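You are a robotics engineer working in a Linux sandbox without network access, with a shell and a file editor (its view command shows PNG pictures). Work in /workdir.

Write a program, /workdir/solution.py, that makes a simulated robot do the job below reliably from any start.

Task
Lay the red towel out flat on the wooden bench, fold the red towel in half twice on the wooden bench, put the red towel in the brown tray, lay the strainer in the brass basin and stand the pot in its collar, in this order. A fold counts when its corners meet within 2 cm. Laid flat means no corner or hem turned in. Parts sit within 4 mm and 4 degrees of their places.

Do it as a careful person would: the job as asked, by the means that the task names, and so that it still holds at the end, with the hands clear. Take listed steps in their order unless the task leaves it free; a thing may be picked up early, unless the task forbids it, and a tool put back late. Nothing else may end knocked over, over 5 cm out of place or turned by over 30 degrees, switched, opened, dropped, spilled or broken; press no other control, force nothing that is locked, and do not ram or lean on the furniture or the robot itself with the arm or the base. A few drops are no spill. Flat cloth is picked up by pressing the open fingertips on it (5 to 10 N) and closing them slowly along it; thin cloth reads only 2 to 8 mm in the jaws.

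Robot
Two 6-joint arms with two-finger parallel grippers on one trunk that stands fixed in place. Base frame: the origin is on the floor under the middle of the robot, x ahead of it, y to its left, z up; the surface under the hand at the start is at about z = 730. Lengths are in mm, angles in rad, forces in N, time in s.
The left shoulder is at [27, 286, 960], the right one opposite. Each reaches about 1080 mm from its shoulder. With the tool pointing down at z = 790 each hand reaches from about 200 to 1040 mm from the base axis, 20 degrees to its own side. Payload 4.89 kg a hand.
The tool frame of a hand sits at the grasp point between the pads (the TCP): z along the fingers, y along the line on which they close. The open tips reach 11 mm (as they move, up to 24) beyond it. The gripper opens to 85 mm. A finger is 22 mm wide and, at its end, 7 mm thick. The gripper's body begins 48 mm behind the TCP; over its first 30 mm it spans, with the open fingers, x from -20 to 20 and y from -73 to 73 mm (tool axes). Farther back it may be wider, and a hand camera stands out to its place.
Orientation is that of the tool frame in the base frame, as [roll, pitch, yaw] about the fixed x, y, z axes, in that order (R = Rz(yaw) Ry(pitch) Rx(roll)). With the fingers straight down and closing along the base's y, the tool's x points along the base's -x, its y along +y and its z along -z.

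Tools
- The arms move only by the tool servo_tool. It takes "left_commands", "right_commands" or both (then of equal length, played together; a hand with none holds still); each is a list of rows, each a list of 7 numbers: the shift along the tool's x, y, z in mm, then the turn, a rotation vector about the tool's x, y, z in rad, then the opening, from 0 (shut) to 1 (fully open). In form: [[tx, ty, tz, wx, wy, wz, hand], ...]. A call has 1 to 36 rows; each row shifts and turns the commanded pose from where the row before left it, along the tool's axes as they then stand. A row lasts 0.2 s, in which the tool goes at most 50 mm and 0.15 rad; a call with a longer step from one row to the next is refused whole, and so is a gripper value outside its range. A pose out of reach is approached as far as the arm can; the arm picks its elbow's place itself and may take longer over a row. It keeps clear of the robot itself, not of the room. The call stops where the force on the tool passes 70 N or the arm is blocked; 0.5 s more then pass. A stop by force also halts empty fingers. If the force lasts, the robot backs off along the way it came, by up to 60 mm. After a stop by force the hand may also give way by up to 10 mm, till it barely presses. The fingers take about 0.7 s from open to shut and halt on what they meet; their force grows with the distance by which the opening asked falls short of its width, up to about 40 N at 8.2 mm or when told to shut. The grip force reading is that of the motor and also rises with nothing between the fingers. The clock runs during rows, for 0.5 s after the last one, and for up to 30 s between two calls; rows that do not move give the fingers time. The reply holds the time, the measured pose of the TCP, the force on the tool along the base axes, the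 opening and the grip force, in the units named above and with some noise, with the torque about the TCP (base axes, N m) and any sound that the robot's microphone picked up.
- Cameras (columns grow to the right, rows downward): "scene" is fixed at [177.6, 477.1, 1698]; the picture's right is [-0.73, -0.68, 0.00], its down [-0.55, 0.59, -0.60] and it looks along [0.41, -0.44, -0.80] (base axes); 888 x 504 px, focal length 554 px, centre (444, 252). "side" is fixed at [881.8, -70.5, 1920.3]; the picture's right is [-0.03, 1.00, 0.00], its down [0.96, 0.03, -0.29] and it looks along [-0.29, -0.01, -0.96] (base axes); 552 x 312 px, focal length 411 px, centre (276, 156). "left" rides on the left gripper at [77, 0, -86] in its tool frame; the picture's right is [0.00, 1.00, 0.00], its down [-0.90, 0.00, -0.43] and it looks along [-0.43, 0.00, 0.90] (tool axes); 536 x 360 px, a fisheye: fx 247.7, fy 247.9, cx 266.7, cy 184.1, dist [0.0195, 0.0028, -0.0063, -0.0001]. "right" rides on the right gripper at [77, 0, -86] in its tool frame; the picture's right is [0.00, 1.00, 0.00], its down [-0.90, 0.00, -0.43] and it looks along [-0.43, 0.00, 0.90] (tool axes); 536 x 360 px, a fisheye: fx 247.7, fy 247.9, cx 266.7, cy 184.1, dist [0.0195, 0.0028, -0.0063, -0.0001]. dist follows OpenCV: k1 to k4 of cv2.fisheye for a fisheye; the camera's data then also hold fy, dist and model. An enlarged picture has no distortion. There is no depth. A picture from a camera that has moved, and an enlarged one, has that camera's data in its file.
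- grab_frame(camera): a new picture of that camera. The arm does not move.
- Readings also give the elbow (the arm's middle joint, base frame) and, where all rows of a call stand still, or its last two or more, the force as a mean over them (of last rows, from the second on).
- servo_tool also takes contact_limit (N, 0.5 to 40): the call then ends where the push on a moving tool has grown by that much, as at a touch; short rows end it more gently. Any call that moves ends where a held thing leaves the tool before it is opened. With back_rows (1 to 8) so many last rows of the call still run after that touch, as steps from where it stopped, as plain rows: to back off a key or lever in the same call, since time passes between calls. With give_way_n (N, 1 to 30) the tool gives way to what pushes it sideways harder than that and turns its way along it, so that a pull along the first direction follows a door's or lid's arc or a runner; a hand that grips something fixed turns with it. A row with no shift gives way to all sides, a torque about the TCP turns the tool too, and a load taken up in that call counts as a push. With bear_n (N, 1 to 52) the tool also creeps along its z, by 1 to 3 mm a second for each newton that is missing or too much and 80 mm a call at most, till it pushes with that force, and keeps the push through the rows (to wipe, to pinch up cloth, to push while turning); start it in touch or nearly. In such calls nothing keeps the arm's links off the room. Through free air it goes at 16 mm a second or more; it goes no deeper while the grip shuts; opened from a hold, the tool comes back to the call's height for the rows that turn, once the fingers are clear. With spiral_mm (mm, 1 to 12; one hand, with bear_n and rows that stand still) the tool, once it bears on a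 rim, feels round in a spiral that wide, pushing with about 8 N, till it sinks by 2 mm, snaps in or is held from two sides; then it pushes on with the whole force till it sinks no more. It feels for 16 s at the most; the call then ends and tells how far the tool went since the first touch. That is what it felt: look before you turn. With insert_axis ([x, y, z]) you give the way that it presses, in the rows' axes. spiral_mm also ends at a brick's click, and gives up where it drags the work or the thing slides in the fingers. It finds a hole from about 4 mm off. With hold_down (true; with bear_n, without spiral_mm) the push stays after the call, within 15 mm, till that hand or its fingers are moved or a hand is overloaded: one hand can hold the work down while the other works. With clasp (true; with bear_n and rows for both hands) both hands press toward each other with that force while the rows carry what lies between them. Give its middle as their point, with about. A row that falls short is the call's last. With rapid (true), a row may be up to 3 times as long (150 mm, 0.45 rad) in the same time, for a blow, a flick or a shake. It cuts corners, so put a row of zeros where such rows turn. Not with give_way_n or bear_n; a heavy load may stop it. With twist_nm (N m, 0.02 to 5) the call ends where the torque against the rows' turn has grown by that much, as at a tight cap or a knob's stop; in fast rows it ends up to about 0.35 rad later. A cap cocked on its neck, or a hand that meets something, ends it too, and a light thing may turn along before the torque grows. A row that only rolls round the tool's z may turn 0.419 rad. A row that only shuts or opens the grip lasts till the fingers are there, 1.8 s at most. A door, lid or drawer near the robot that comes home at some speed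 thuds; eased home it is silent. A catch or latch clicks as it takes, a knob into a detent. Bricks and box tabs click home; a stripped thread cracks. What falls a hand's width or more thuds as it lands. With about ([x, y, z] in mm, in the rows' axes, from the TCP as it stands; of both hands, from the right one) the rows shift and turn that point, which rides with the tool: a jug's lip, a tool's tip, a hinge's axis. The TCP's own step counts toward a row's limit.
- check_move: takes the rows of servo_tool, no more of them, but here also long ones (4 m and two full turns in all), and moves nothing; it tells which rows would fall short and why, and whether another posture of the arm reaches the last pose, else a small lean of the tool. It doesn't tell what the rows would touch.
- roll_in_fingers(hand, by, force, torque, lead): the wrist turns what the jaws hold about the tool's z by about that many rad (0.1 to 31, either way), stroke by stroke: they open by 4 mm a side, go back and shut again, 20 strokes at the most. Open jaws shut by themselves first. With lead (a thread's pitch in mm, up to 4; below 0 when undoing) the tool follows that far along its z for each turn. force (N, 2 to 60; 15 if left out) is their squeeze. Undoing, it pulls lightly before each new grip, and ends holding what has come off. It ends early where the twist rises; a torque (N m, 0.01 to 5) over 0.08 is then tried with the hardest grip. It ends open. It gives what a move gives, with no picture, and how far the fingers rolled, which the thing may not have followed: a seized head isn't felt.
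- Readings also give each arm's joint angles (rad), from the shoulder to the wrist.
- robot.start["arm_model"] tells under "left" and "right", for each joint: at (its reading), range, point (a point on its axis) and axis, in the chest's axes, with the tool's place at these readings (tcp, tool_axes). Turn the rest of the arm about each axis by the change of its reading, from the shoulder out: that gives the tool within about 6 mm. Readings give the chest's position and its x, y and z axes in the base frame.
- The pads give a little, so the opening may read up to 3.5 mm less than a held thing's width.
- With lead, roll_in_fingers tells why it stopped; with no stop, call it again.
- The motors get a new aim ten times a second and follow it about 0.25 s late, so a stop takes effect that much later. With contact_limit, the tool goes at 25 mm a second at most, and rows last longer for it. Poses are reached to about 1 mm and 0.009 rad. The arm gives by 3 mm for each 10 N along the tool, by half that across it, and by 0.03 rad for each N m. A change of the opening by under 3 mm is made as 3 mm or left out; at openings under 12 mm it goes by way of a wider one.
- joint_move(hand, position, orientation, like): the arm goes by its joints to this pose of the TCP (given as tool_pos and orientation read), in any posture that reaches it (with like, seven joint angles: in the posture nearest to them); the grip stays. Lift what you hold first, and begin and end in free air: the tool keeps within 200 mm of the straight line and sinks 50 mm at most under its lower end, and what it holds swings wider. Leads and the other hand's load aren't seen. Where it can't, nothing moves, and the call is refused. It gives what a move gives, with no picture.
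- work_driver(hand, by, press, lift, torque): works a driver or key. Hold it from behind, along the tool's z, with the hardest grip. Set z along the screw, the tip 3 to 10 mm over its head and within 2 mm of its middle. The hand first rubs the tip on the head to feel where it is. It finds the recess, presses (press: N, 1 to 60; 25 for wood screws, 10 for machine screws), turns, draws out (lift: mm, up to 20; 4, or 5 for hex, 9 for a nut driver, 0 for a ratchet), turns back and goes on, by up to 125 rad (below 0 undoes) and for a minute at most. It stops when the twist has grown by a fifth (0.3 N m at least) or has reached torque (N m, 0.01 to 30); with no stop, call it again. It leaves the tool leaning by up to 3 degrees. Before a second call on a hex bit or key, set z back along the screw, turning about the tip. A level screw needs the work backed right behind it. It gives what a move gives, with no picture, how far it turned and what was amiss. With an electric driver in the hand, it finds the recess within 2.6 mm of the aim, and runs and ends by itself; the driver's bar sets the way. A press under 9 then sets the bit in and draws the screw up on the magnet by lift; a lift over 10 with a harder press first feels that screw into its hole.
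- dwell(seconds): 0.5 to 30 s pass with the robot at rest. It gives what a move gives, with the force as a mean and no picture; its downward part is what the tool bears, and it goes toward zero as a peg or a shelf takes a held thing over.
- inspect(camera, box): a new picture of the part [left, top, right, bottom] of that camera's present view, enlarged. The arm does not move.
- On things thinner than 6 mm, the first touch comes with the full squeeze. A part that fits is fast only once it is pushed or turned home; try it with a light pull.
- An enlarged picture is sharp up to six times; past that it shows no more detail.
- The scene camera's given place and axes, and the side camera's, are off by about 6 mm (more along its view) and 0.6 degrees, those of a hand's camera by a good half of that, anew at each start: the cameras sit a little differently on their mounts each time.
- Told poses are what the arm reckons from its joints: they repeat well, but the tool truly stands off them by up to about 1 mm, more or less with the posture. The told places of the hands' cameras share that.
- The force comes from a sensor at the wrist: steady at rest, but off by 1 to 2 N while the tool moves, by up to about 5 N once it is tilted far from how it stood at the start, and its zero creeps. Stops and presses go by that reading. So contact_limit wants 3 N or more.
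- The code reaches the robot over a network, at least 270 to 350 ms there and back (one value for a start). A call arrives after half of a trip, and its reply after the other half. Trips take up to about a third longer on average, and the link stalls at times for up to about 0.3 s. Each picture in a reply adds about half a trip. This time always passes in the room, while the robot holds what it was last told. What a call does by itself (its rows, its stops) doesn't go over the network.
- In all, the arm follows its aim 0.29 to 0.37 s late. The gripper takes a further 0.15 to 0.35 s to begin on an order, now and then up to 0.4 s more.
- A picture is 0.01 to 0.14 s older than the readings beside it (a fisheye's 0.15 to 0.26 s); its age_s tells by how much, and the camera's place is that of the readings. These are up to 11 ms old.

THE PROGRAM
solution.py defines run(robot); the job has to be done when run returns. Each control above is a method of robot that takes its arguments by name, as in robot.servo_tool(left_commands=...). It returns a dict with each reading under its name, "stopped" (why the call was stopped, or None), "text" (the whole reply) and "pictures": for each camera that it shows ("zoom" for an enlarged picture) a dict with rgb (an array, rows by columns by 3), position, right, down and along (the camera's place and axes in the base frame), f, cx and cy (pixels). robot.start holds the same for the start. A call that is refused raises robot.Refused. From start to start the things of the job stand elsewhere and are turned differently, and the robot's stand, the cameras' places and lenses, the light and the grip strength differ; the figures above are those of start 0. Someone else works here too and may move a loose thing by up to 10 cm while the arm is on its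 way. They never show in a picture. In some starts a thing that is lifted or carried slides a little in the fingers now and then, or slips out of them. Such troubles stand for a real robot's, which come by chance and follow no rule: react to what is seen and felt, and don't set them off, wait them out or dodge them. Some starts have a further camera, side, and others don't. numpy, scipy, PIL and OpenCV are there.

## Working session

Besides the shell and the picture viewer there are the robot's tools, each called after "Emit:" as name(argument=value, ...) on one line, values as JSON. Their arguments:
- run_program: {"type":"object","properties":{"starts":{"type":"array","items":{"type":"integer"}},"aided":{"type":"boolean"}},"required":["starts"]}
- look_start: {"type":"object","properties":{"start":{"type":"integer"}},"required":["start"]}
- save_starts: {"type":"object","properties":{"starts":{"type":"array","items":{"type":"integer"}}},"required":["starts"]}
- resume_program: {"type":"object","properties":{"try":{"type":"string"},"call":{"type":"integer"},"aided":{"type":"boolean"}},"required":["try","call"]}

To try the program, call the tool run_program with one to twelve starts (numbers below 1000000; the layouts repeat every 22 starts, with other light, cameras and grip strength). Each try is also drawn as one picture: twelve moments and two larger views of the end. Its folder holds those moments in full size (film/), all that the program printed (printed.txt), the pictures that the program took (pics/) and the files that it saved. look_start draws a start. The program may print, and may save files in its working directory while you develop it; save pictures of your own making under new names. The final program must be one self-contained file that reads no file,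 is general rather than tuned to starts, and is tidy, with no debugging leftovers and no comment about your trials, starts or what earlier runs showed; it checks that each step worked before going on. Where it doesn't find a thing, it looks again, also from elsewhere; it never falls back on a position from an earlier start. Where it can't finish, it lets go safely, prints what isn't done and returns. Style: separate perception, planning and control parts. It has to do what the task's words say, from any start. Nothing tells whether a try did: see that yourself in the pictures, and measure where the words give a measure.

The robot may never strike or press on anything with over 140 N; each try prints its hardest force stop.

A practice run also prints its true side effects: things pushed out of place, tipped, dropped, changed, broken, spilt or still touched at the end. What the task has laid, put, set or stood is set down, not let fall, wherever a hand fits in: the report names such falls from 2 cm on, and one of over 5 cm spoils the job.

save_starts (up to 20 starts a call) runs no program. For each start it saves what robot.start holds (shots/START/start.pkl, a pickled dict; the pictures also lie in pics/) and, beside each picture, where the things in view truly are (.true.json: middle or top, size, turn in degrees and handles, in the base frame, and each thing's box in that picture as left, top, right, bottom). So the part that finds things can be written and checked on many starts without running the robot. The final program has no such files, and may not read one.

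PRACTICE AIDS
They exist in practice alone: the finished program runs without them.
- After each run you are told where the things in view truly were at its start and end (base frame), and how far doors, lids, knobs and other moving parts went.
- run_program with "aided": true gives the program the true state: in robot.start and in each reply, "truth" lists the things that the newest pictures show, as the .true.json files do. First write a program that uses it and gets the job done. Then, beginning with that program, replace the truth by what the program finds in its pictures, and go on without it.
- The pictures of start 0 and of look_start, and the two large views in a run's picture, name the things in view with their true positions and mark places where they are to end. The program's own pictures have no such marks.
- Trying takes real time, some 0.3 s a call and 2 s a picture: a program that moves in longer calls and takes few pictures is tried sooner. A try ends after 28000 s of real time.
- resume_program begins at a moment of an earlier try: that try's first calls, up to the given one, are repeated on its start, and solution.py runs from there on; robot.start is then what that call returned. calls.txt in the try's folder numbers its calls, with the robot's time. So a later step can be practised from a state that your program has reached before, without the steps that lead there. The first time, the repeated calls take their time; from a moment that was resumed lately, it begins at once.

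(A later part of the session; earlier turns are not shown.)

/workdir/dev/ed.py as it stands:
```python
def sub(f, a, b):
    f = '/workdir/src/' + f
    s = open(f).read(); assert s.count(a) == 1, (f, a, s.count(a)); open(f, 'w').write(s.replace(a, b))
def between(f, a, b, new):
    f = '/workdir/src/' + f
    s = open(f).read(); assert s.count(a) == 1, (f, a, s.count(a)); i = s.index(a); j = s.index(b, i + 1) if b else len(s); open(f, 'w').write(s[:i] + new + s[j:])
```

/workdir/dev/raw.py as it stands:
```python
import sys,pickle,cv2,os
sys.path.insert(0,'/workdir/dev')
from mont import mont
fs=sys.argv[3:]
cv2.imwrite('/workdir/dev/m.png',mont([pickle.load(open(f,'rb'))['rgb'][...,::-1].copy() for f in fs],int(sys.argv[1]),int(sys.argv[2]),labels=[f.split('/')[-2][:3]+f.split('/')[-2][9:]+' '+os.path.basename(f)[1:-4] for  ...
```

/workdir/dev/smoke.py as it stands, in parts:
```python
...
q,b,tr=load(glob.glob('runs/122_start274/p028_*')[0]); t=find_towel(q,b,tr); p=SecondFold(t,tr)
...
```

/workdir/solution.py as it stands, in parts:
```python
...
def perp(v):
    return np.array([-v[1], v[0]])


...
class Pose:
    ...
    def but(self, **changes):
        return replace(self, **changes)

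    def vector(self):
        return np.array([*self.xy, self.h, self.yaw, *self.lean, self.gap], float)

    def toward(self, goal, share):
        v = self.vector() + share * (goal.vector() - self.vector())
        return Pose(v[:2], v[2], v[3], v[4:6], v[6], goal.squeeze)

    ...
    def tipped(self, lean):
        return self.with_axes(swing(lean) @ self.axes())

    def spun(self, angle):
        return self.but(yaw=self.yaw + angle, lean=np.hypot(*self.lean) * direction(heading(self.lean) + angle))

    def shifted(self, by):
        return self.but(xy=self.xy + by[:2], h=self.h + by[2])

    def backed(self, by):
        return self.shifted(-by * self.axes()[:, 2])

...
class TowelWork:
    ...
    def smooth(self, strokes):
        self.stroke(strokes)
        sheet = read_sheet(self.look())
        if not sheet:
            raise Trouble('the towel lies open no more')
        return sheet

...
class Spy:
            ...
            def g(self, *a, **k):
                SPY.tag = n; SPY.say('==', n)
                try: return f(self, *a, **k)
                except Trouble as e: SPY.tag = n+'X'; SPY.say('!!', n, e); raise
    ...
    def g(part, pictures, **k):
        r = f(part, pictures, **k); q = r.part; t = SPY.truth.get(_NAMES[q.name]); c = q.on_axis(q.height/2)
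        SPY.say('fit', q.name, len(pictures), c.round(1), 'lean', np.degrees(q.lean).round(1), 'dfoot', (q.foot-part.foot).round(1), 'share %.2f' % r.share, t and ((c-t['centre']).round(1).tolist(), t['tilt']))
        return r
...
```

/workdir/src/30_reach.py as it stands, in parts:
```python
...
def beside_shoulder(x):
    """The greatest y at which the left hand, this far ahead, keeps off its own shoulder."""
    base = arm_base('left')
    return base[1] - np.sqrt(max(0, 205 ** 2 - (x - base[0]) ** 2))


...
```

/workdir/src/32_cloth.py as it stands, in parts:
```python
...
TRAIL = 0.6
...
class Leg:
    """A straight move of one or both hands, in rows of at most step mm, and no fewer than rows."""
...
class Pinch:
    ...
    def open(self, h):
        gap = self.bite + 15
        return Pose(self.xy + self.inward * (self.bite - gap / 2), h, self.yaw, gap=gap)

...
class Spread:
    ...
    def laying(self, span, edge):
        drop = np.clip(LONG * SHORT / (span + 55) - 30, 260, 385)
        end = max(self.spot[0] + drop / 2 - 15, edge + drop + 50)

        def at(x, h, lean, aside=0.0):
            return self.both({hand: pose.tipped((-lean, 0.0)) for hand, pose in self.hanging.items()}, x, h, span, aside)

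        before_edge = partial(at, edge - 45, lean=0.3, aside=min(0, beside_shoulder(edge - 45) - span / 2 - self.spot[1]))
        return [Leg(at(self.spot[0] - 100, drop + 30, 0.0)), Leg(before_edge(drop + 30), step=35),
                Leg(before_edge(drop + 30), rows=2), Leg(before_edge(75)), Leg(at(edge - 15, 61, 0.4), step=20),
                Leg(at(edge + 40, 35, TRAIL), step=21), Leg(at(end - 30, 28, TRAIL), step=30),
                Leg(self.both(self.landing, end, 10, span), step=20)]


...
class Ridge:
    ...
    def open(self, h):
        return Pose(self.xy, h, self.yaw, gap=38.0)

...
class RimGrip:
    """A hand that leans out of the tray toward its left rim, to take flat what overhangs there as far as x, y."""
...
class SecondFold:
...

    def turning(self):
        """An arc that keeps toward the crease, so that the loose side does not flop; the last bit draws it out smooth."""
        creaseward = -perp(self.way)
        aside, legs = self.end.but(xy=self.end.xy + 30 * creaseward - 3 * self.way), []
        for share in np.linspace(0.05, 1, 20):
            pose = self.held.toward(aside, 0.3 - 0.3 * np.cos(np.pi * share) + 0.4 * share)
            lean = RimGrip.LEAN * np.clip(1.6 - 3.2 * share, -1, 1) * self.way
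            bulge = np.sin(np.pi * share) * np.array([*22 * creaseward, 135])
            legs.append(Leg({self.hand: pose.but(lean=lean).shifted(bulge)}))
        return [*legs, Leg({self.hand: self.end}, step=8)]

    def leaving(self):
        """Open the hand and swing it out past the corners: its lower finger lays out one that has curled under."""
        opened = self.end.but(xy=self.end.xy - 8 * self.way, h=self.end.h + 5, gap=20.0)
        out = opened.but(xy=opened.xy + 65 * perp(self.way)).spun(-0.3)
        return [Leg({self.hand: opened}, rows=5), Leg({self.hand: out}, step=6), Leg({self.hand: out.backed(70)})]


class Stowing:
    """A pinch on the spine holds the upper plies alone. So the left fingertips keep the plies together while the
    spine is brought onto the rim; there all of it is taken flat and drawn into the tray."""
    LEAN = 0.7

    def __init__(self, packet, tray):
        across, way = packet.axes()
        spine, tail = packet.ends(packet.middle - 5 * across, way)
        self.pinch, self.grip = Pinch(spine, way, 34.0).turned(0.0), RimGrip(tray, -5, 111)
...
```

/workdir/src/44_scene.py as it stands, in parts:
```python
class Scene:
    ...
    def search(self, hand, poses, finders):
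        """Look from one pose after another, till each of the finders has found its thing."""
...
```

View /workdir/dev/m.png

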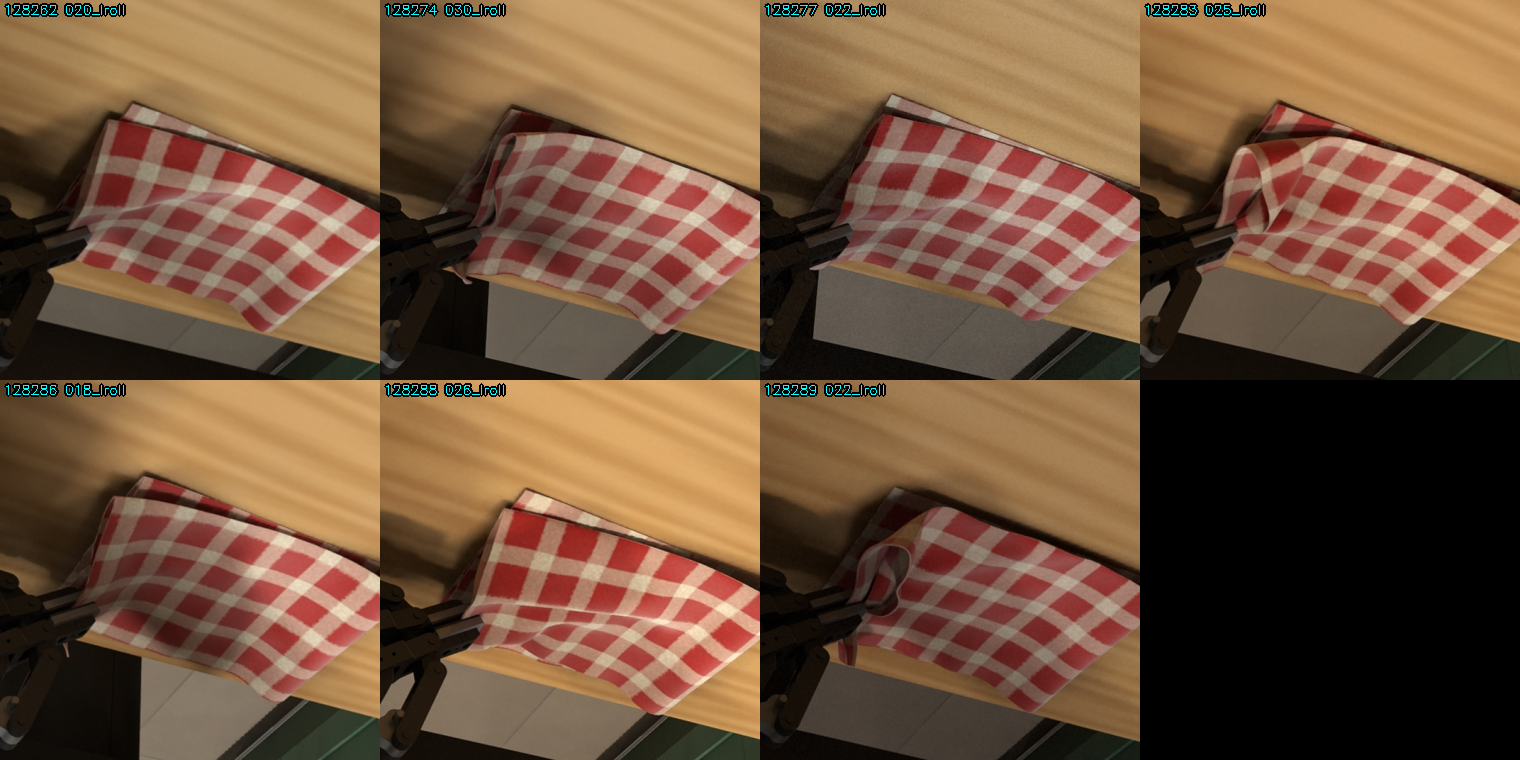

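```bash
cd /workdir; grep -n -B6 -A2 "out of reach" runs/128_start262/log.txt | cut -c1-420 | head -40; echo ------; grep -n -B5 -A1 "out of reach" runs/128_start291/log.txt | cut -c1-420 | head -40; cat src/30_reach.py src/40_control.py
```

```text
101-  [679] t=274.6 l [640.2, 72.5, 308.7] F[0.8, -1.1, 0.0] g85.1 r [285.7, -428.2, 40.8] F[-0.8, 1.5, 0.3] g2.9 
102-pic 18 held [[259, -14, 731], [240, -420, 744], [235, -415, 767], [264, -20, 748]] 0.5 768.0
103-  [722] t=282.9 r [306.4, -12.9, 36.2] F[1.7, 1.1, -0.3] g2.9 
104-pic 19 rroll [[258, -14, 731], [255, -30, 755], [263, -11, 745], [260, -15, 738]] 0.25 764.0
105-RES roll [[4, 4, 15], [-4, -16, 25]] 2.9
106-pic 20 lroll [[258, -14, 731], [255, -30, 755], [263, -11, 745], [260, -15, 738]] 0.25 764.0
107:  [758] t=290.4 r [287.8, -365.0, 131.8] F[-0.7, 1.2, -0.5] g2.5 right hand out of reach, approached as far as the arm can: row 27 (row 27: the arm would meet the robot's body; short by 6.0 mm and 0.07 rad)
108-   joints [0.248, 0.583, 0.0, 1.044, 1.312, 1.319, -2.487] [-0.929, -0.291, 0.0, 2.611, 1.611, 1.229, -1.011]
109:!! fold_again a pose was out of reach
110-== recover
111-  dwell 85.1 2.5
------
85-  [503] t=202.3 l [520.7, 330.7, 20.5] F[0.3, 0.1, 2.6] g58.4 r [728.5, 130.9, 20.5] F[0.4, -0.2, 3.1] g56.4 
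86-  [515] t=205.7 l [521.5, 301.2, 30.1] F[0.5, 0.3, -0.3] g1.5 r [699.4, 124.1, 30.4] F[-0.4, -0.4, 0.0] g8.4 
87-  [520] t=207.1 l [522.4, 301.2, 113.8] F[0.5, -0.5, -1.3] g1.5 r [699.8, 124.5, 114.2] F[0.2, -0.7, -0.5] g8.4 
88-  [539] t=211.5 l [520.7, 198.0, 359.7] F[-1.9, -0.5, 1.8] g1.5 r [520.3, -50.6, 360.7] F[-2.0, -0.2, 1.2] g8.8 
89-  [553] t=214.9 l [519.6, 238.7, 359.2] F[-1.5, -3.9, 2.0] g2.0 r [519.6, -90.7, 361.4] F[-2.0, 2.3, 1.1] g8.8 stopped in row 13 (left hand): the force on the tool changed by as much as was asked; the commanded pose now lies on the row's line, as far along as the tool got
90:  [573] t=220.3 l [189.9, 224.4, 88.8] F[-0.5, -1.2, 0.6] g1.5 r [173.2, -82.1, 94.4] F[-2.0, -0.5, 0.8] g8.4 right hand out of reach, approached as far as the arm can: row 21 (row 21: the arm would meet the robot's body; short by 14.0 mm and 0.052 rad)
91-   joints [0.047, -0.169, 0.0, 2.639, 1.936, 1.34, -1.288] [0.466, -0.054, 0.0, 2.674, 2.531, 1.066, -1.026]
92:!! spread a pose was out of reach
93-== recover
--
122-  [742] t=290.9 l [511.9, 318.4, 21.6] F[0.6, 0.1, 2.8] g57.3 r [696.9, 94.3, 20.6] F[0.2, -0.5, 2.1] g57.3 
123-  [752] t=294.3 l [511.1, 290.4, 30.5] F[0.2, 0.3, -0.8] g2.8 r [668.3, 91.7, 30.1] F[-0.5, -0.4, 0.2] g2.8 
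124-  [756] t=295.7 l [511.2, 290.6, 114.1] F[0.2, 0.4, -1.0] g2.8 r [668.2, 91.9, 113.6] F[-0.5, 0.0, 0.5] g2.8 
125-  [769] t=300.0 l [519.3, 198.0, 358.2] F[-1.7, -0.3, 2.0] g2.8 r [520.3, -51.2, 361.2] F[-2.3, -0.5, 0.9] g2.8 
126-  [777] t=302.6 l [519.6, 222.3, 358.5] F[-1.9, -1.0, 2.7] g2.8 r [520.4, -76.0, 360.9] F[-2.7, 0.0, 1.4] g2.8 stopped in row 8 (left hand): the force on the tool changed by as much as was asked; the commanded pose now lies on the row's line, as far along as the tool got
127:  [796] t=308.1 l [188.0, 208.5, 89.3] F[-0.3, 0.0, 0.0] g2.8 r [171.3, -68.0, 94.7] F[-2.6, -1.4, 1.8] g2.8 right hand out of reach, approached as far as the arm can: row 22 (row 22: the arm would meet the robot's body; short by 14.0 mm and 0.035 rad)
128-   joints [0.082, -0.182, 0.0, 2.649, 1.972, 1.293, -1.265] [0.503, -0.017, 0.0, 2.669, 2.604, 1.049, -0.99]
129:!! spread a pose was out of reach
130-== recover
# ---------------------------------------------------------------------------
# Planning: reach
# ---------------------------------------------------------------------------

def arm_base(hand):
    return np.array([60.0, 420.0 * SIDE[hand], 960.0])


def wrist_frame(hand, pose):
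    """The wrist as seen from the arm's base, the way the arm points, and the wrist's middle axis."""
    along = pose.axes()[:, 2]
    wrist = pose.tcp() - 242 * along - arm_base(hand)
    out = direction(heading(wrist) + SIDE[hand] * np.arcsin(min(1.0, 134 / np.hypot(*wrist[:2]))))
    return wrist, out, unit(np.cross(along, [*perp(out), 0]))


def wrist_place(hand, pose):
    """How far out and how far up from the shoulder the forearm must end for this pose."""
    wrist, out, middle_axis = wrist_frame(hand, pose)
    end = wrist - 100 * middle_axis
    return end[:2] @ out, end[2]


def wrist_roll(hand, pose):
    """The angle of the arm's last joint."""
    _, out, middle_axis = wrist_frame(hand, pose)
    x, y, _ = middle_axis @ pose.axes()
    rough = pose.yaw - heading(out)
    return rough + wrap(np.arctan2(-y, -x) - rough)


def stretch(hand, pose):
    return float(np.hypot(*wrist_place(hand, pose)))


def meets_trunk(hand, pose, caution):
    """Whether the upper arm leans back too far; it has less room when the arm points to the left."""
    (out, up), reach = wrist_place(hand, pose), stretch(hand, pose)
    pitch = np.arctan2(out, up) - np.arccos(np.clip((425 ** 2 + reach ** 2 - 392 ** 2) / (850 * reach), -1, 1))
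    return pitch - caution < np.interp(heading(wrist_frame(hand, pose)[1]), [-0.2, 0.1, 0.5], [-0.65, -0.44, -0.34])


def overreach(hand, pose, caution=0.0):
    """1 where the pose is too far for the arm, -1 where it is too near, else 0."""
    return int(stretch(hand, pose) > 805) - int(wrist_place(hand, pose)[0] < 170 or meets_trunk(hand, pose, caution))


def too_far(hand, xy):
    """By how many mm the upright hand falls short of this place on the bench."""
    return max(0.0, stretch(hand, Pose(xy, 0.0)) - 790)


def beside_shoulder(x):
    """The greatest y at which the left hand, this far ahead, keeps off its own shoulder."""
    base = arm_base('left')
    return base[1] - np.sqrt(max(0, 205 ** 2 - (x - base[0]) ** 2))


def meets_shelf(pose, bench):
    """Whether the wrist would be as high and as far back as the shelf over the bench."""
    wrist = pose.tcp() - 242 * pose.axes()[:, 2]
    return bench is not None and wrist[2] > BENCH_Z + 610 and wrist[0] > bench.low[0] + 485


def within_reach(hand, pose, bench, caution):
    """The same fingertip place, with the hand leant as little as brings it into reach."""
    out = unit(pose.xy - arm_base(hand)[:2])
    for _ in range(25):
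        excess = int(meets_shelf(pose, bench)) or overreach(hand, pose, caution)
        if not excess:
            break
        pose = pose.tipped(0.05 * excess * out)
    roll = wrist_roll(hand, pose)
    return pose.but(yaw=pose.yaw + np.clip(roll, -2.9, 2.9) - roll)


def easy_yaw(hand, xy):
    """The yaw at which the wrist's last joint is in the middle of its range."""
    out = xy - arm_base(hand)[:2]
    return heading(out) + SIDE[hand] * 134 / np.linalg.norm(out)


def yaw_for(closing, near=0.0):
    """The yaw nearest to near at which the fingers close along this line."""
    return near + wrap(heading(closing) - np.pi / 2 - near, np.pi)


def untwisted(hand, poses):
    """The poses of one grip, all turned by the same half turns, so that the last joint has most room."""
    choices = [[pose.but(yaw=pose.yaw + turns * np.pi) for pose in poses] for turns in range(-2, 3)]
    return min(choices, key=lambda choice: max(abs(wrist_roll(hand, pose)) for pose in choice))


def eye_pose(xy, height, yaw=0.0, slant=0.0, lean=-0.12):
    """A pose whose camera is this high and sees xy that far ahead of straight down, past the fingers."""
    pose = Pose(np.zeros(2), 0.0, yaw, lean * direction(yaw))
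    return pose.shifted(at_height(xy - height * np.tan(slant) * direction(yaw), height) - pose.camera())


# ---------------------------------------------------------------------------
# Control
# ---------------------------------------------------------------------------

def retry(times, step, recover):
    for remaining in reversed(range(times)):
        try:
            return step()
        except Trouble:
            recover()
            if not remaining:
                raise


class Arms:
    """caution: by how much more the upper arms keep off the trunk, since a move fell short."""

    def __init__(self, robot, bench=None):
        self.robot, self.bench, self.caution = robot, bench, 0.0
        self.reading = robot.start
        self.aim = {}
        for hand in HANDS:
            xy = np.array(self.reading[hand + '_tool_pos'][:2])
            self.aim[hand] = Pose(xy, 0.0, easy_yaw(hand, xy), gap=min(self.opening(hand), FULL_GAP))

    def opening(self, hand):
        return self.reading[hand + '_finger_gap']

    def settle(self):
        self.reading = self.robot.dwell(seconds=1.0)

    def holds(self, hand, width):
        self.settle()
        return self.opening(hand) > width

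    def force(self, hand):
        return np.array(self.reading[hand + '_wrist_force'])

    def pose(self, hand):
        axes = Rotation.from_euler('xyz', self.reading[hand + '_orientation']).as_matrix()
        tcp = np.array(self.reading[hand + '_tool_pos'])
        pose = self.aim[hand].but(yaw=easy_yaw(hand, tcp[:2])).with_axes(axes)
        return pose.shifted(tcp - pose.tcp())

    def poses(self, hands=HANDS):
        return {hand: self.pose(hand) for hand in hands}

    def extend(self, way, leg, share):
        """Add the poses for this share of what is left of the leg."""
        goals = {hand: within_reach(hand, way[hand][-1].toward(goal, share), self.bench, self.caution)
                 for hand, goal in leg.goals.items()}
        ends = {hand: (poses[-1], goals.get(hand, poses[-1])) for hand, poses in way.items()}
        count = leg.rows
        for start, goal in ends.values():
            change = goal.vector() - start.vector()
            count = max(count, np.linalg.norm(change[:3]) / leg.step, dist(start.tcp(), goal.tcp()) / max(leg.step, 45),
                        (abs(change[3]) + np.hypot(*change[4:6])) / 0.14)
        count = int(np.ceil(count))
        for hand, (start, goal) in ends.items():
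            way[hand] += [start.toward(goal, (k + 1) / count) for k in range(count)]

    def waypoints(self, legs):
        way = {hand: [self.pose(hand)] for hand in HANDS if any(hand in leg.goals for leg in legs)}
        for leg in legs:
            if any(overreach(hand, way[hand][-1].toward(goal, 0.5)) and dist(way[hand][-1].xy, goal.xy) > 40
                   for hand, goal in leg.goals.items()):
                self.extend(way, leg, 0.5)
            self.extend(way, leg, 1.0)
        return way

    @staticmethod
    def row(start, goal):
        back = start.axes().T
        turn = Rotation.from_matrix(back @ goal.axes()).as_rotvec()
        opening = 0.0 if goal.squeeze else np.clip(goal.gap / FULL_GAP, 0, 1)
        return [float(v) for v in (*back @ (goal.tcp() - start.tcp()), *turn, opening)]

    def go(self, *legs, **options):
        """Play the legs. Returns whether a touch that was asked for ended them."""
        way = self.waypoints([leg if isinstance(leg, Leg) else Leg(leg) for leg in legs])
        for first in range(0, max(map(len, way.values())) - 1, 36):
            part = {hand: poses[first:first + 37] for hand, poses in way.items()}
            rows = {hand + '_commands': list(map(self.row, poses, poses[1:])) for hand, poses in part.items()}
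            try:
                self.reading = self.robot.servo_tool(**rows, **options)
            except self.robot.Refused as refusal:
                raise Trouble(f'a move was refused: {refusal}') from refusal
            stopped = self.reading['stopped']
            short = 'out of reach' in self.reading['text']
            self.aim.update({hand: poses[0 if stopped or short else -1] for hand, poses in part.items()})
            if stopped and 'as much as was asked' in stopped:
                return True
            if short or stopped:
                self.caution = min(self.caution + 0.05 * short, 0.15)
                raise Trouble(stopped or 'a pose was out of reach')
        return False

    def withdraw(self):
        """Open the hands and raise them well clear of the work."""
        poses = alter(self.poses(), gap=FULL_GAP, squeeze=False)
        self.go(Leg(poses, rows=4), {hand: pose.but(h=max(pose.h, 280)) for hand, pose in poses.items()})

    def press(self, poses, newtons):
        """Set the fingertips down on the bench; returns the poses that push with that force."""
        free = {hand: self.force(hand)[2] for hand in poses}
        self.go(Leg(alter(poses, h=12), step=30), Leg(alter(poses, h=0.5), step=6))
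        return {hand: pose.but(h=self.pose(hand).h + 0.3 * (self.force(hand)[2] - free[hand] - newtons))
                for hand, pose in poses.items()}
```

```bash
cd /workdir; cat src/22_towel.py | sed -n 150,245p; cat dev/debug.py; cat dev/lim4.py; cat dev/mk.sh; python3 dev/raw.py 4 380 $(ls runs/128_start{262,274,277,283,286,288,289}/p*_rroll.pkl) $(ls runs/128_start{274,277,283,286,288}/p*_rexit.pkl)
```

```text
@dataclass
class Flap:
    """A place of the outline beyond which depth mm of cloth are missing: turned in, over or under."""
    xy: np.ndarray
    outward: np.ndarray
    depth: float


class Sheet:
    """A towel that lies mostly open. Counting its checks tells which part of the cloth each outline point is."""
    CHECKS = np.array([8.82, 12.32])
    HEM_PHASE = np.array([0.28, 0.19])
    SIZE = CHECKS * Checks.PITCH
    CORNERS = SIZE * [[0, 0], [0, 1], [1, 1], [1, 0]]

    def __init__(self, towel):
        self.towel, self.checks = towel, Checks(towel, 3)
        counts = self.checks.at(towel.outline)
        short_first = np.argsort(np.ptp(counts, axis=1))
        self.axes = towel.axes()[short_first]
        self.cloth = Checks.PITCH * np.stack(list(map(self.from_hem, counts[short_first], self.CHECKS, self.HEM_PHASE)), 1)
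        self.regular = self.checks.strength.min() > 0.33 and all(np.ptp(self.cloth, axis=0) < self.SIZE + 35)
        self.flaps = self.find_flaps()
        self.missing = sum(flap.depth for flap in self.flaps)
        self.worst = max((flap.depth for flap in self.flaps), default=0.0)

    @staticmethod
    def from_hem(counts, total, phase):
        """The counts from the place where the first hem must be, whichever way round the pattern lies."""
        hems = (np.floor(counts.min()) + np.arange(-5, 4)[:, None] + [phase, -(phase + total) % 1]).reshape(-1, 1)
        beyond = np.maximum(hems - counts, counts - hems - total)
        on_hem = np.maximum((abs(beyond) < 0.07).sum(1) - 60, 0)
        off_centre = abs(hems[:, 0] + total / 2 - counts.mean())
        return counts - hems[np.argmax(on_hem - (beyond > 0.12).sum(1) - off_centre)]

    def flap_at(self, place):
        """The cloth that is missing between the outline and this place on the towel's rim."""
        nearest = np.argmin(np.linalg.norm(self.cloth - place, axis=1))
        depth = -cv2.pointPolygonTest(self.cloth.astype(np.float32), tuple(map(float, place)), True)
        normal = np.trunc(2.001 * (place / self.SIZE - 0.5))
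        outward = unit(max(depth, 0) * unit(place - self.cloth[nearest]) + 6 * normal)
        rounding = np.interp(np.linalg.norm(self.CORNERS - place, axis=1).min(), [0, 25], [5, 0])
        return Flap(self.towel.outline[nearest], outward @ self.axes, depth - rounding)

    def find_flaps(self):
        rim = np.vstack([np.linspace(self.CORNERS[k - 1], self.CORNERS[k], 30, endpoint=False) for k in range(4)])
        flaps = []
        for flap in sorted(map(self.flap_at, rim), key=lambda flap: -flap.depth):
            if flap.depth > 7.5 and all(dist(flap.xy, other.xy) > max(45, other.depth) for other in flaps):
                flaps.append(flap)
        return flaps

    def flaps_on_top(self):
        """Those that may lie on top: at the far hem, by which it was held, only those that break the grid of checks."""
        return [flap for flap in self.flaps
                if flap.outward[0] < 0.3 or self.checks.disorder(flap.xy, flap.depth + 12) > 0.06]


def read_sheet(towel):
    sheet = Sheet(towel) if towel.share > 0.72 else None
    return sheet if sheet and sheet.regular else None


def middle_line(towel, axis):
    """The two ends of the line that has as many checks before it as behind it, along this axis of the towel."""
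    counts = Checks(towel, 2).at(towel.outline)
    counts -= np.percentile(counts, [10, 90], axis=1).mean(0)[:, None]
    return towel.outline[[np.argmin(abs(counts[axis]) + (side * counts[1 - axis] < 0)) for side in (-1, 1)]]


def is_folded(towel, times, leeway):
    """Whether the towel has the size that so many folds give it, and one even layer on top."""
    excess = np.sort(towel.size()) * [1, times / 2] - Sheet.SIZE / 2
    return (all(abs(excess) < 11.5 + leeway) and towel.share * 2 ** times > 0.9
            and Checks(towel, 1).disorder() < 0.037 + leeway / 500)


def towel_in(view, bench, tray):
    mask = towel_mask(view, bench, tray) if view.seen.any() else None
    return None if mask is None else Towel(view, mask)


def find_towel(picture, bench, tray, res=1.0):
    return towel_in(Map(picture, bench.low - [45, 0], bench.high - 3, res), bench, tray)


def corner_jut(picture, bench, tray, corner, outward):
    """How far a close-up shows this corner beyond the place where its two hems would meet; 0 without both hems."""
    patch = towel_in(Map(picture, np.maximum(corner - 130, bench.low), np.minimum(corner + 130, bench.high), res=0.5), bench, tray)
    outline = patch.outline - corner if patch else np.zeros((0, 2))
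    away = np.linalg.norm(outline, axis=1)
    hems = [outline[(abs(away - 75) < 25) & (outline @ normal > -25)] @ normal
            for normal in direction(heading(outward) + np.array([-1, 1]) * np.pi / 4)]
    return (outline @ outward).max() - sum(map(np.median, hems)) / np.sqrt(2) if all(map(len, hems)) else 0.0



# ---- development hooks ----
import pickle, time
class Spy:
    def __init__(s, robot):
        s.r = robot; s.start = robot.start; s.Refused = robot.Refused; s.n = 0; s.truth = {}; s.state = robot.start; s.tag = ''; s.log = open('log.txt', 'w'); s.t0 = time.time(); s.note(robot.start)
        for cam in ('left', 'right', 'scene'):
            if cam not in s.start.setdefault('pictures', {}):
                o = robot.grab_frame(camera=cam); s.start['pictures'].update(o['pictures'])
                for t in o.get('truth') or []: s.truth[t['name']] = t
        if 'left_tool_pos' not in s.start:
            o = robot.dwell(seconds=.5); s.start.update({k: v for k, v in o.items() if k != 'pictures'})
    def note(s, o):
        for t in o.get('truth') or []: s.truth[t['name']] = t
        if 'left_tool_pos' in o: s.state = o
        for k, p in (o.get('pictures') or {}).items():
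            if o is s.start: break
            s.n += 1
            pickle.dump(dict(p, truth=dict(s.truth), state={k: v for k, v in s.state.items() if k not in ('pictures', 'truth')}), open(f'p{s.n:03d}_{s.tag}.pkl', 'wb'))
            t = s.truth.get('red towel', {})
            s.say(f'pic {s.n} {s.tag}', np.array(t.get('own_corners', []), int).tolist(), t.get('lies_open'), t.get('top_z'))
        return o
    def say(s, *a): print(*a, file=s.log, flush=True)
    def __getattr__(s, name):
        def call(**k):
            o = s.note(getattr(s.r, name)(**k))
            if name == 'servo_tool':
                ex = ' | '.join(l[:260] for l in o['text'].split('\n') if not l.startswith(('left_', 'right_', 'time', 'chest', 'left joints', 'right joints', 'truth')))
                s.say(f"  [{time.time()-s.t0:.0f}] t={o['time']}", *[f"{h[0]} {np.round(np.array(o[h+'_tool_pos'])-[0,0,730],1).tolist()} F{o[h+'_wrist_force']} g{o[h+'_finger_gap']}" for h in HANDS if h+'_commands' in k], ex)
            if name == 'servo_tool' and 'reach' in o['text']: s.say('   joints', o['left_joint angles'], o['right_joint angles'])
            if name == 'dwell': s.say('  dwell', o['left_finger_gap'], o['right_finger_gap'])
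            if name == 'check_move': s.say('check', o['text'][:400].replace('\n', ' | '))
            return o
        return call
_run = run
def run(robot):
    global SPY
    SPY = Spy(robot)
    try: _run(SPY)
    except Exception as e:
        import traceback; SPY.say(traceback.format_exc()); print('EXC', repr(e)[:150])
def corners(): return np.array(SPY.truth['red towel']['own_corners'])
def pic(cam, box=None, tag=''):
    SPY.tag = tag
    o = SPY.grab_frame(camera=cam) if box is None else SPY.inspect(camera=cam, box=[int(v) for v in box])
    return next(iter(o['pictures'].values()))
def _tagged(cls, names):
    for n in names:
        def mk(f, n):
            def g(self, *a, **k):
                SPY.tag = n; SPY.say('==', n)
                try: return f(self, *a, **k)
                except Trouble as e: SPY.tag = n+'X'; SPY.say('!!', n, e); raise
            return g
        if hasattr(cls, n): setattr(cls, n, mk(getattr(cls, n), n))
_tagged(TowelWork, ['trail', 'spread', 'stroke', 'curls', 'fold_once', 'fold_again', 'stow'])

_tagged(BrassWork, ['try_to_stack', 'calibrate', 'grip', 'set_into', 'check_seat', 'stand_up'])
_tagged(Scene, ['find_bench', 'find_tray', 'find_parts'])
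_NAMES = {'basin': 'brass basin', 'strainer': 'brass strainer', 'pot': 'brass water pot'}
def _fit(f):
    def g(part, pictures, **k):
        r = f(part, pictures, **k); q = r.part; t = SPY.truth.get(_NAMES[q.name]); c = q.on_axis(q.height/2)
        SPY.say('fit', q.name, len(pictures), c.round(1), 'lean', np.degrees(q.lean).round(1), 'dfoot', (q.foot-part.foot).round(1), 'share %.2f' % r.share, t and ((c-t['centre']).round(1).tolist(), t['tilt']))
        return r
    return g
fit_part, fit_collar = _fit(fit_part), _fit(fit_collar)

_ei = Eyes.__init__
def _eyes_init(self, *a): _ei(self, *a); SPY.truth['mount'] = self.mount
Eyes.__init__ = _eyes_init
_tagged(TowelWork, ['calibrate', 'recover'])
def _bench(f):
    def g(self):
        f(self); b = self.bench
        SPY.truth.setdefault('wooden bench', {'top': [*(b.low + b.high) / 2, 730]})
    return g
Scene.find_bench = _bench(Scene.find_bench)

def _logged(name, show):
    f = globals()[name]
    def g(*a, **k):
        r = f(*a, **k); SPY.say('--', name, show(r, *a)); return r
    globals()[name] = g
_ch = TowelWork.corner_faults
def _heights(self, towel):
    SPY.tag = 'curls'; SPY.say('== curls'); r = _ch(self, towel)
    K = np.array(SPY.truth.get('red towel', {}).get('own_corners', np.zeros((4, 3))))
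    SPY.say('-- corner_heights', r[0].round(1).tolist(), [int(K[np.argmin(np.linalg.norm(K[:, :2]-c, axis=1)), 2]-730) for c in towel.corners()], r[1].round(1).tolist(), towel.corners().round().tolist(), round(heading(towel.axes()[0]), 3)); return r
TowelWork.corner_faults = _heights
_logged('is_folded', lambda r, t, n, l: (n, r, t.size().round(), round(t.share, 3), round(Checks(t, 1).disorder(), 3)))
_logged('read_sheet', lambda r, t: (round(t.share, 2), r and [(int(f.depth), int(np.degrees(heading(f.outward))), 'T' * any(f is g for g in r.flaps_on_top())) for f in r.flaps]))
_step = TowelWork.step
def _limited(self):
    if SPY.state['time'] > TMAX and not self.folds: raise RuntimeError('time')
    return _step(self)
TowelWork.step = _limited
TMAX = 750
_gg = Arms.go
def _go3(self, *legs, **k):
    if SPY.tag == 'fold_again' and len(legs) == 3:
        pic('right', None, 'land'); SPY.tag = 'fold_again'
    return _gg(self, *legs, **k)
Arms.go = _go3
#!/bin/bash
cd /workdir
if cat src/*.py "$@" dev/debug.py > solution.py && python3 -m py_compile solution.py; then echo built; else echo 'def run(robot): raise SystemExit("bad build")' > solution.py; echo BAD BUILD; fi
```

View /workdir/dev/m.png

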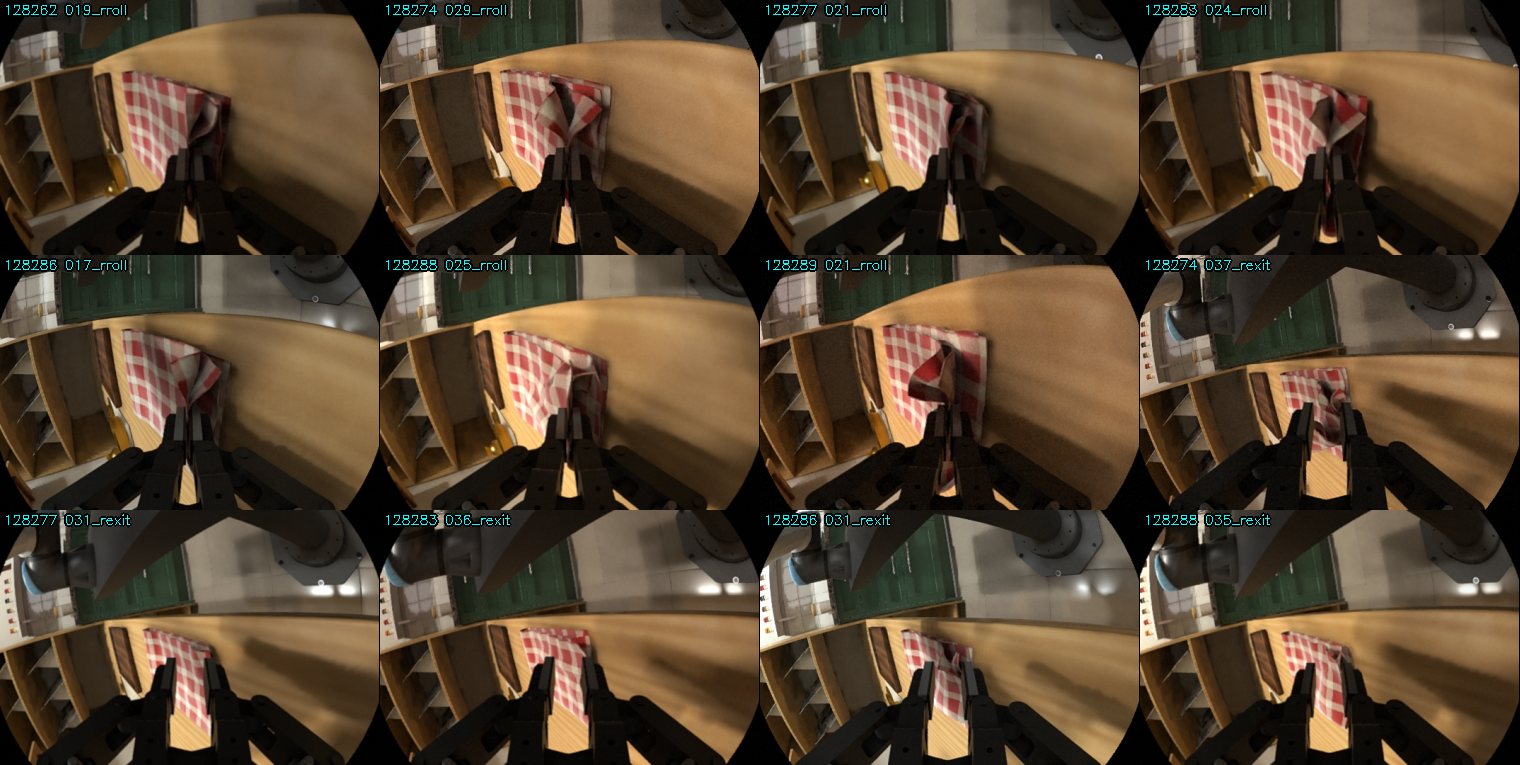

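```bash
cd /workdir; cat > /tmp/q.py <<'E'
import glob,re,ast
rows=[]
for f in glob.glob('runs/1[012]?_start*/log.txt'):
    s=int(re.search(r'start(\d+)',f).group(1))
    if s%22 not in (5,7,14,18,20): continue
    L=open(f).read().split('\n')
    for i,l in enumerate(L[:-2]):
        if 'as much as was asked' in l and ' l [' in l and ' r [' in l:
            a=ast.literal_eval(re.search(r' l (\[.*?\])',l).group(1)); b=ast.literal_eval(re.search(r' r (\[.*?\])',l).group(1))
            m=re.search(r'(left|right) hand out of reach.*?: (row \d+) \(row \d+: ([^;]*)',L[i+1])
            rows.append((round(b[1]),round(a[1]),f[5:17],m.group(1)+' '+m.group(3) if m else ''))
for r in sorted(rows,reverse=True)[:45]: print(r)
print(len(rows))
E
python3 /tmp/q.py; cat src/10_geometry.py | sed -n 40,122p; cat dev/smoke.py
```

```text
(-76, 222, '128_start291', "right the arm would meet the robot's body")
(-80, 221, '114_start203', '')
(-85, 228, '121_start247', '')
(-91, 239, '128_start291', "right the arm would meet the robot's body")
(-93, 177, '127_start282', '')
(-97, 179, '122_start260', '')
(-100, 235, '127_start247', '')
(-103, 179, '122_start256', '')
(-104, 164, '128_start262', '')
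(-104, 161, '122_start262', '')
(-112, 186, '122_start256', '')
(-115, 193, '114_start212', '')
(-117, 257, '127_start247', '')
(-119, 195, '114_start216', '')
(-124, 264, '128_start291', '')
(-125, 263, '127_start247', '')
(-126, 268, '119_start225', '')
(-127, 268, '128_start291', '')
(-127, 214, '119_start238', '')
(-129, 264, '127_start247', '')
(-130, 210, '119_start238', '')
(-131, 263, '114_start203', '')
(-132, 214, '122_start260', '')
(-134, 209, '114_start216', '')
(-143, 218, '122_start260', '')
(-143, 143, '119_start227', '')
(-146, 224, '114_start218', '')
(-150, 294, '119_start225', '')
(-157, 304, '128_start291', '')
(-158, 240, '119_start240', '')
(-163, 244, '119_start234', '')
(-165, 226, '127_start278', '')
(-166, 223, '122_start262', '')
(-167, 237, '127_start278', '')
(-167, 218, '127_start262', '')
(-171, 251, '119_start234', '')
(-171, 229, '127_start262', '')
(-177, 243, '127_start278', '')
(-179, 239, '122_start262', '')
(-197, 330, '127_start247', '')
(-204, 334, '114_start203', "left the arm would meet the robot's body")
(-204, 284, '114_start212', '')
(-213, 270, '127_start262', '')
(-214, 222, '114_start205', '')
(-216, 275, '122_start262', '')
57

def dist(a, b):
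    return float(np.linalg.norm(np.subtract(a, b)))


def perp(v):
    return np.array([-v[1], v[0]])


def heading(v):
    return float(np.arctan2(v[1], v[0]))


def direction(angle):
    return np.stack([np.cos(angle), np.sin(angle)], -1)


def wrap(angle, period=2 * np.pi):
    return (angle + period / 2) % period - period / 2


def facing(v, toward):
    """v or its opposite, whichever agrees with toward."""
    return v if v @ toward >= 0 else -v


def swing(lean):
    """The rotation that swings a hanging axis toward the level vector lean, by its length."""
    return Rotation.from_rotvec([lean[1], -lean[0], 0]).as_matrix()


def tip_length(gap):
    """How far the fingertips reach beyond the tool's centre point at this opening."""
    return float(np.interp(gap, [20, 30, 40, 50, 60, 70, 85], [24, 23.2, 22.3, 20.8, 18.7, 16.1, 10.8]))


@dataclass(frozen=True)
class Pose:
    """A hand, placed by the point between its fingertips. At yaw 0 it closes along y."""
    xy: np.ndarray
    h: float
    yaw: float = 0.0
    lean: tuple = (0.0, 0.0)
    gap: float = FULL_GAP
    squeeze: bool = False

    def but(self, **changes):
        return replace(self, **changes)

    def vector(self):
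        return np.array([*self.xy, self.h, self.yaw, *self.lean, self.gap], float)

    def toward(self, goal, share):
        v = self.vector() + share * (goal.vector() - self.vector())
        return Pose(v[:2], v[2], v[3], v[4:6], v[6], goal.squeeze)

    def axes(self):
        return swing(self.lean) @ Rotation.from_euler('z', self.yaw).as_matrix() @ TOOL_DOWN

    def with_axes(self, axes):
        lean = unit(axes[:2, 2]) * np.arccos(np.clip(-axes[2, 2], -1, 1))
        yaw = heading((swing(-lean) @ axes @ TOOL_DOWN)[:2, 0])
        return self.but(yaw=self.yaw + wrap(yaw - self.yaw), lean=lean)

    def tipped(self, lean):
        return self.with_axes(swing(lean) @ self.axes())

    def spun(self, angle):
        return self.but(yaw=self.yaw + angle, lean=np.hypot(*self.lean) * direction(heading(self.lean) + angle))

    def shifted(self, by):
        return self.but(xy=self.xy + by[:2], h=self.h + by[2])

    def backed(self, by):
        return self.shifted(-by * self.axes()[:, 2])

    def tcp(self):
        return np.array([*self.xy, BENCH_Z + self.h]) - tip_length(self.gap) * self.axes()[:, 2]

    def camera(self):
        return self.tcp() + self.axes() @ CAMERA_IN_TOOL


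exec(open('/workdir/dev/src.py').read())
q,b,tr=load(glob.glob('runs/122_start274/p028_*')[0]); t=find_towel(q,b,tr); p=SecondFold(t,tr)
for l in p.turning()[::3]+p.turning()[-2:]+p.leaving(): print(l.goals['right'].vector().round(2), overreach('right',l.goals['right']))
s=Spread([Pinch(np.array([600.,350]),unit([-1,-1])),Pinch(np.array([600.,-50]),unit([-1,1]))],np.array([580.,155]),np.array([500.,150]))
for l in s.laying(480,268): print([g.vector()[:3].round() for g in l.goals.values()])
```

```bash
cd /workdir; cp -r src src_bak10; cat > /tmp/e.py <<'E'
exec(open('/workdir/dev/ed.py').read())
between('32_cloth.py', '    def turning(self):', 'class Stowing:', '''    def turning(self):
        """An arc that keeps toward the crease, so that the loose side does not flop. The hand banks on its way,
        which holds the free corners off the cloth below until the last bit has drawn the fold out smooth."""
        creaseward = -perp(self.way)
        aside, legs = self.end.but(xy=self.end.xy + 25 * creaseward - 3 * self.way), []
        for share in np.linspace(0.05, 1, 20):
            pose = self.held.toward(aside, 0.3 - 0.3 * np.cos(np.pi * share) + 0.4 * share)
            lean = np.interp(share, [0.19, 0.5, 0.8, 1], [RimGrip.LEAN, 0, -0.15, -TRAIL]) * self.way
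            bulge = np.sin(np.pi * share) * np.array([*22 * creaseward, 135])
            legs.append(Leg({self.hand: pose.but(lean=lean).shifted(bulge).tipped(-0.4 * share * creaseward)}))
        return [*legs, Leg({self.hand: self.end.but(lean=-TRAIL * self.way)}, step=8), Leg({self.hand: self.end})]

    def leaving(self):
        """Open the hand and swing it out past the corners: its lower finger lays out one that has curled under."""
        opened = self.end.but(xy=self.end.xy - 5 * self.way, h=self.end.h + 5, gap=20.0)
        out = opened.but(xy=opened.xy + 60 * perp(self.way) + 16 * self.way).spun(-0.27)
        return [Leg({self.hand: opened}, rows=5), Leg({self.hand: out}, step=6), Leg({self.hand: out.backed(70)})]


''')
sub('30_reach.py', '''def meets_shelf(''', '''def beside_trunk(x):
    """The greatest y at which the right hand, this far ahead, keeps off the trunk."""
    return -np.sqrt(210 ** 2 - x ** 2) if x < 210 else np.inf


def meets_shelf(''')
sub('32_cloth.py', '''        before_edge = partial(at, edge - 45, lean=0.3, aside=min(0, beside_shoulder(edge - 45) - span / 2 - self.spot[1]))
''', '''        leftmost = min(beside_shoulder(edge - 45) - span / 2, beside_trunk(edge - 45) + span / 2)
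        before_edge = partial(at, edge - 45, lean=0.3, aside=min(0, leftmost - self.spot[1]))
''')
E
python3 /tmp/e.py; diff -r src src_bak10; cat >> dev/smoke.py <<'E'

s.spot=np.array([580.,73])
for l in s.laying(290,218): print([g.vector()[:3].round() for g in l.goals.values()])
E
python3 dev/smoke.py; cat src/*.py > solution.py; python3 -m py_compile solution.py && echo CLEAN; python3 -m pyflakes solution.py 2>&1 | head; grep -n "SPY\|truth\|open(" solution.py | grep -v "def open\|\.open("
```

```text
diff -r src/30_reach.py src_bak10/30_reach.py
59,63d58
< def beside_trunk(x):
<     """The greatest y at which the right hand, this far ahead, keeps off the trunk."""
<     return -np.sqrt(210 ** 2 - x ** 2) if x < 210 else np.inf
< 
< 
diff -r src/32_cloth.py src_bak10/32_cloth.py
148,149c148
<         leftmost = min(beside_shoulder(edge - 45) - span / 2, beside_trunk(edge - 45) + span / 2)
<         before_edge = partial(at, edge - 45, lean=0.3, aside=min(0, leftmost - self.spot[1]))
---
>         before_edge = partial(at, edge - 45, lean=0.3, aside=min(0, beside_shoulder(edge - 45) - span / 2 - self.spot[1]))
284,285c283
<         """An arc that keeps toward the crease, so that the loose side does not flop. The hand banks on its way,
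<         which holds the free corners off the cloth below until the last bit has drawn the fold out smooth."""
---
>         """An arc that keeps toward the crease, so that the loose side does not flop; the last bit draws it out smooth."""
287c285
<         aside, legs = self.end.but(xy=self.end.xy + 25 * creaseward - 3 * self.way), []
---
>         aside, legs = self.end.but(xy=self.end.xy + 30 * creaseward - 3 * self.way), []
290c288
<             lean = np.interp(share, [0.19, 0.5, 0.8, 1], [RimGrip.LEAN, 0, -0.15, -TRAIL]) * self.way
---
>             lean = RimGrip.LEAN * np.clip(1.6 - 3.2 * share, -1, 1) * self.way
292,293c290,291
<             legs.append(Leg({self.hand: pose.but(lean=lean).shifted(bulge).tipped(-0.4 * share * creaseward)}))
<         return [*legs, Leg({self.hand: self.end.but(lean=-TRAIL * self.way)}, step=8), Leg({self.hand: self.end})]
---
>             legs.append(Leg({self.hand: pose.but(lean=lean).shifted(bulge)}))
>         return [*legs, Leg({self.hand: self.end}, step=8)]
297,298c295,296
<         opened = self.end.but(xy=self.end.xy - 5 * self.way, h=self.end.h + 5, gap=20.0)
<         out = opened.but(xy=opened.xy + 60 * perp(self.way) + 16 * self.way).spun(-0.27)
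---
>         opened = self.end.but(xy=self.end.xy - 8 * self.way, h=self.end.h + 5, gap=20.0)
>         out = opened.but(xy=opened.xy + 65 * perp(self.way)).spun(-0.3)
[ 3.2479e+02 -3.1187e+02  4.8980e+01  2.0000e-02  4.0000e-02  9.5000e-01
  0.0000e+00] 0
[ 3.3952e+02 -2.6999e+02  1.0653e+02 -2.0000e-02 -0.0000e+00  9.2000e-01
  0.0000e+00] 0
[ 3.5389e+02 -2.0818e+02  1.4646e+02 -3.0000e-02 -1.0000e-01  4.7000e-01
  0.0000e+00] 0
[ 3.6537e+02 -1.3504e+02  1.6000e+02 -1.0000e-02 -2.0000e-01  1.0000e-02
  0.0000e+00] 0
[ 3.7206e+02 -6.1630e+01  1.4411e+02 -2.0000e-02 -2.6000e-01 -6.0000e-02
  0.0000e+00] 0
[ 3.7311e+02  9.3000e-01  1.0217e+02 -2.0000e-02 -3.3000e-01 -1.3000e-01
  0.0000e+00] 0
[ 3.689e+02  4.390e+01  4.326e+01  4.000e-02 -3.800e-01 -4.800e-01
  0.000e+00] 0
[ 3.4177e+02  5.7360e+01  2.2000e+01 -6.0000e-02 -5.0000e-02 -9.5000e-01
  0.0000e+00] 0
[ 3.4177e+02  5.7360e+01  2.2000e+01 -6.0000e-02 -3.0000e-02 -6.0000e-01
  0.0000e+00] 0
[ 3.4177e+02  5.7360e+01  2.2000e+01 -6.0000e-02 -5.0000e-02 -9.5000e-01
  0.0000e+00] 0
[ 3.4149e+02  5.2360e+01  2.7000e+01 -6.0000e-02 -5.0000e-02 -9.5000e-01
  2.0000e+01] 0
[282.49  71.75  27.    -0.33  -0.31  -0.9   20.  ] 0
[300.77 125.67  67.72  -0.33  -0.31  -0.9   20.  ] 0
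[array([480., 395., 290.]), array([480., -85., 290.])]
[array([223., 296., 290.]), array([ 223., -184.,  290.])]
[array([223., 296., 290.]), array([ 223., -184.,  290.])]
[array([223., 296.,  75.]), array([ 223., -184.,   75.])]
[array([253., 395.,  61.]), array([253., -85.,  61.])]
[array([308., 395.,  35.]), array([308., -85.,  35.])]
[array([665., 395.,  28.]), array([665., -85.,  28.])]
[array([695., 395.,  10.]), array([695., -85.,  10.])]
[array([480., 218., 348.]), array([480., -72., 348.])]
[array([173., 171., 348.]), array([ 173., -119.,  348.])]
[array([173., 171., 348.]), array([ 173., -119.,  348.])]
[array([173., 171.,  75.]), array([ 173., -119.,   75.])]
[array([203., 218.,  61.]), array([203., -72.,  61.])]
[array([258., 218.,  35.]), array([258., -72.,  35.])]
[array([694., 218.,  28.]), array([694., -72.,  28.])]
[array([724., 218.,  10.]), array([724., -72.,  10.])]
CLEAN
python3.13: No module named pyflakes
```

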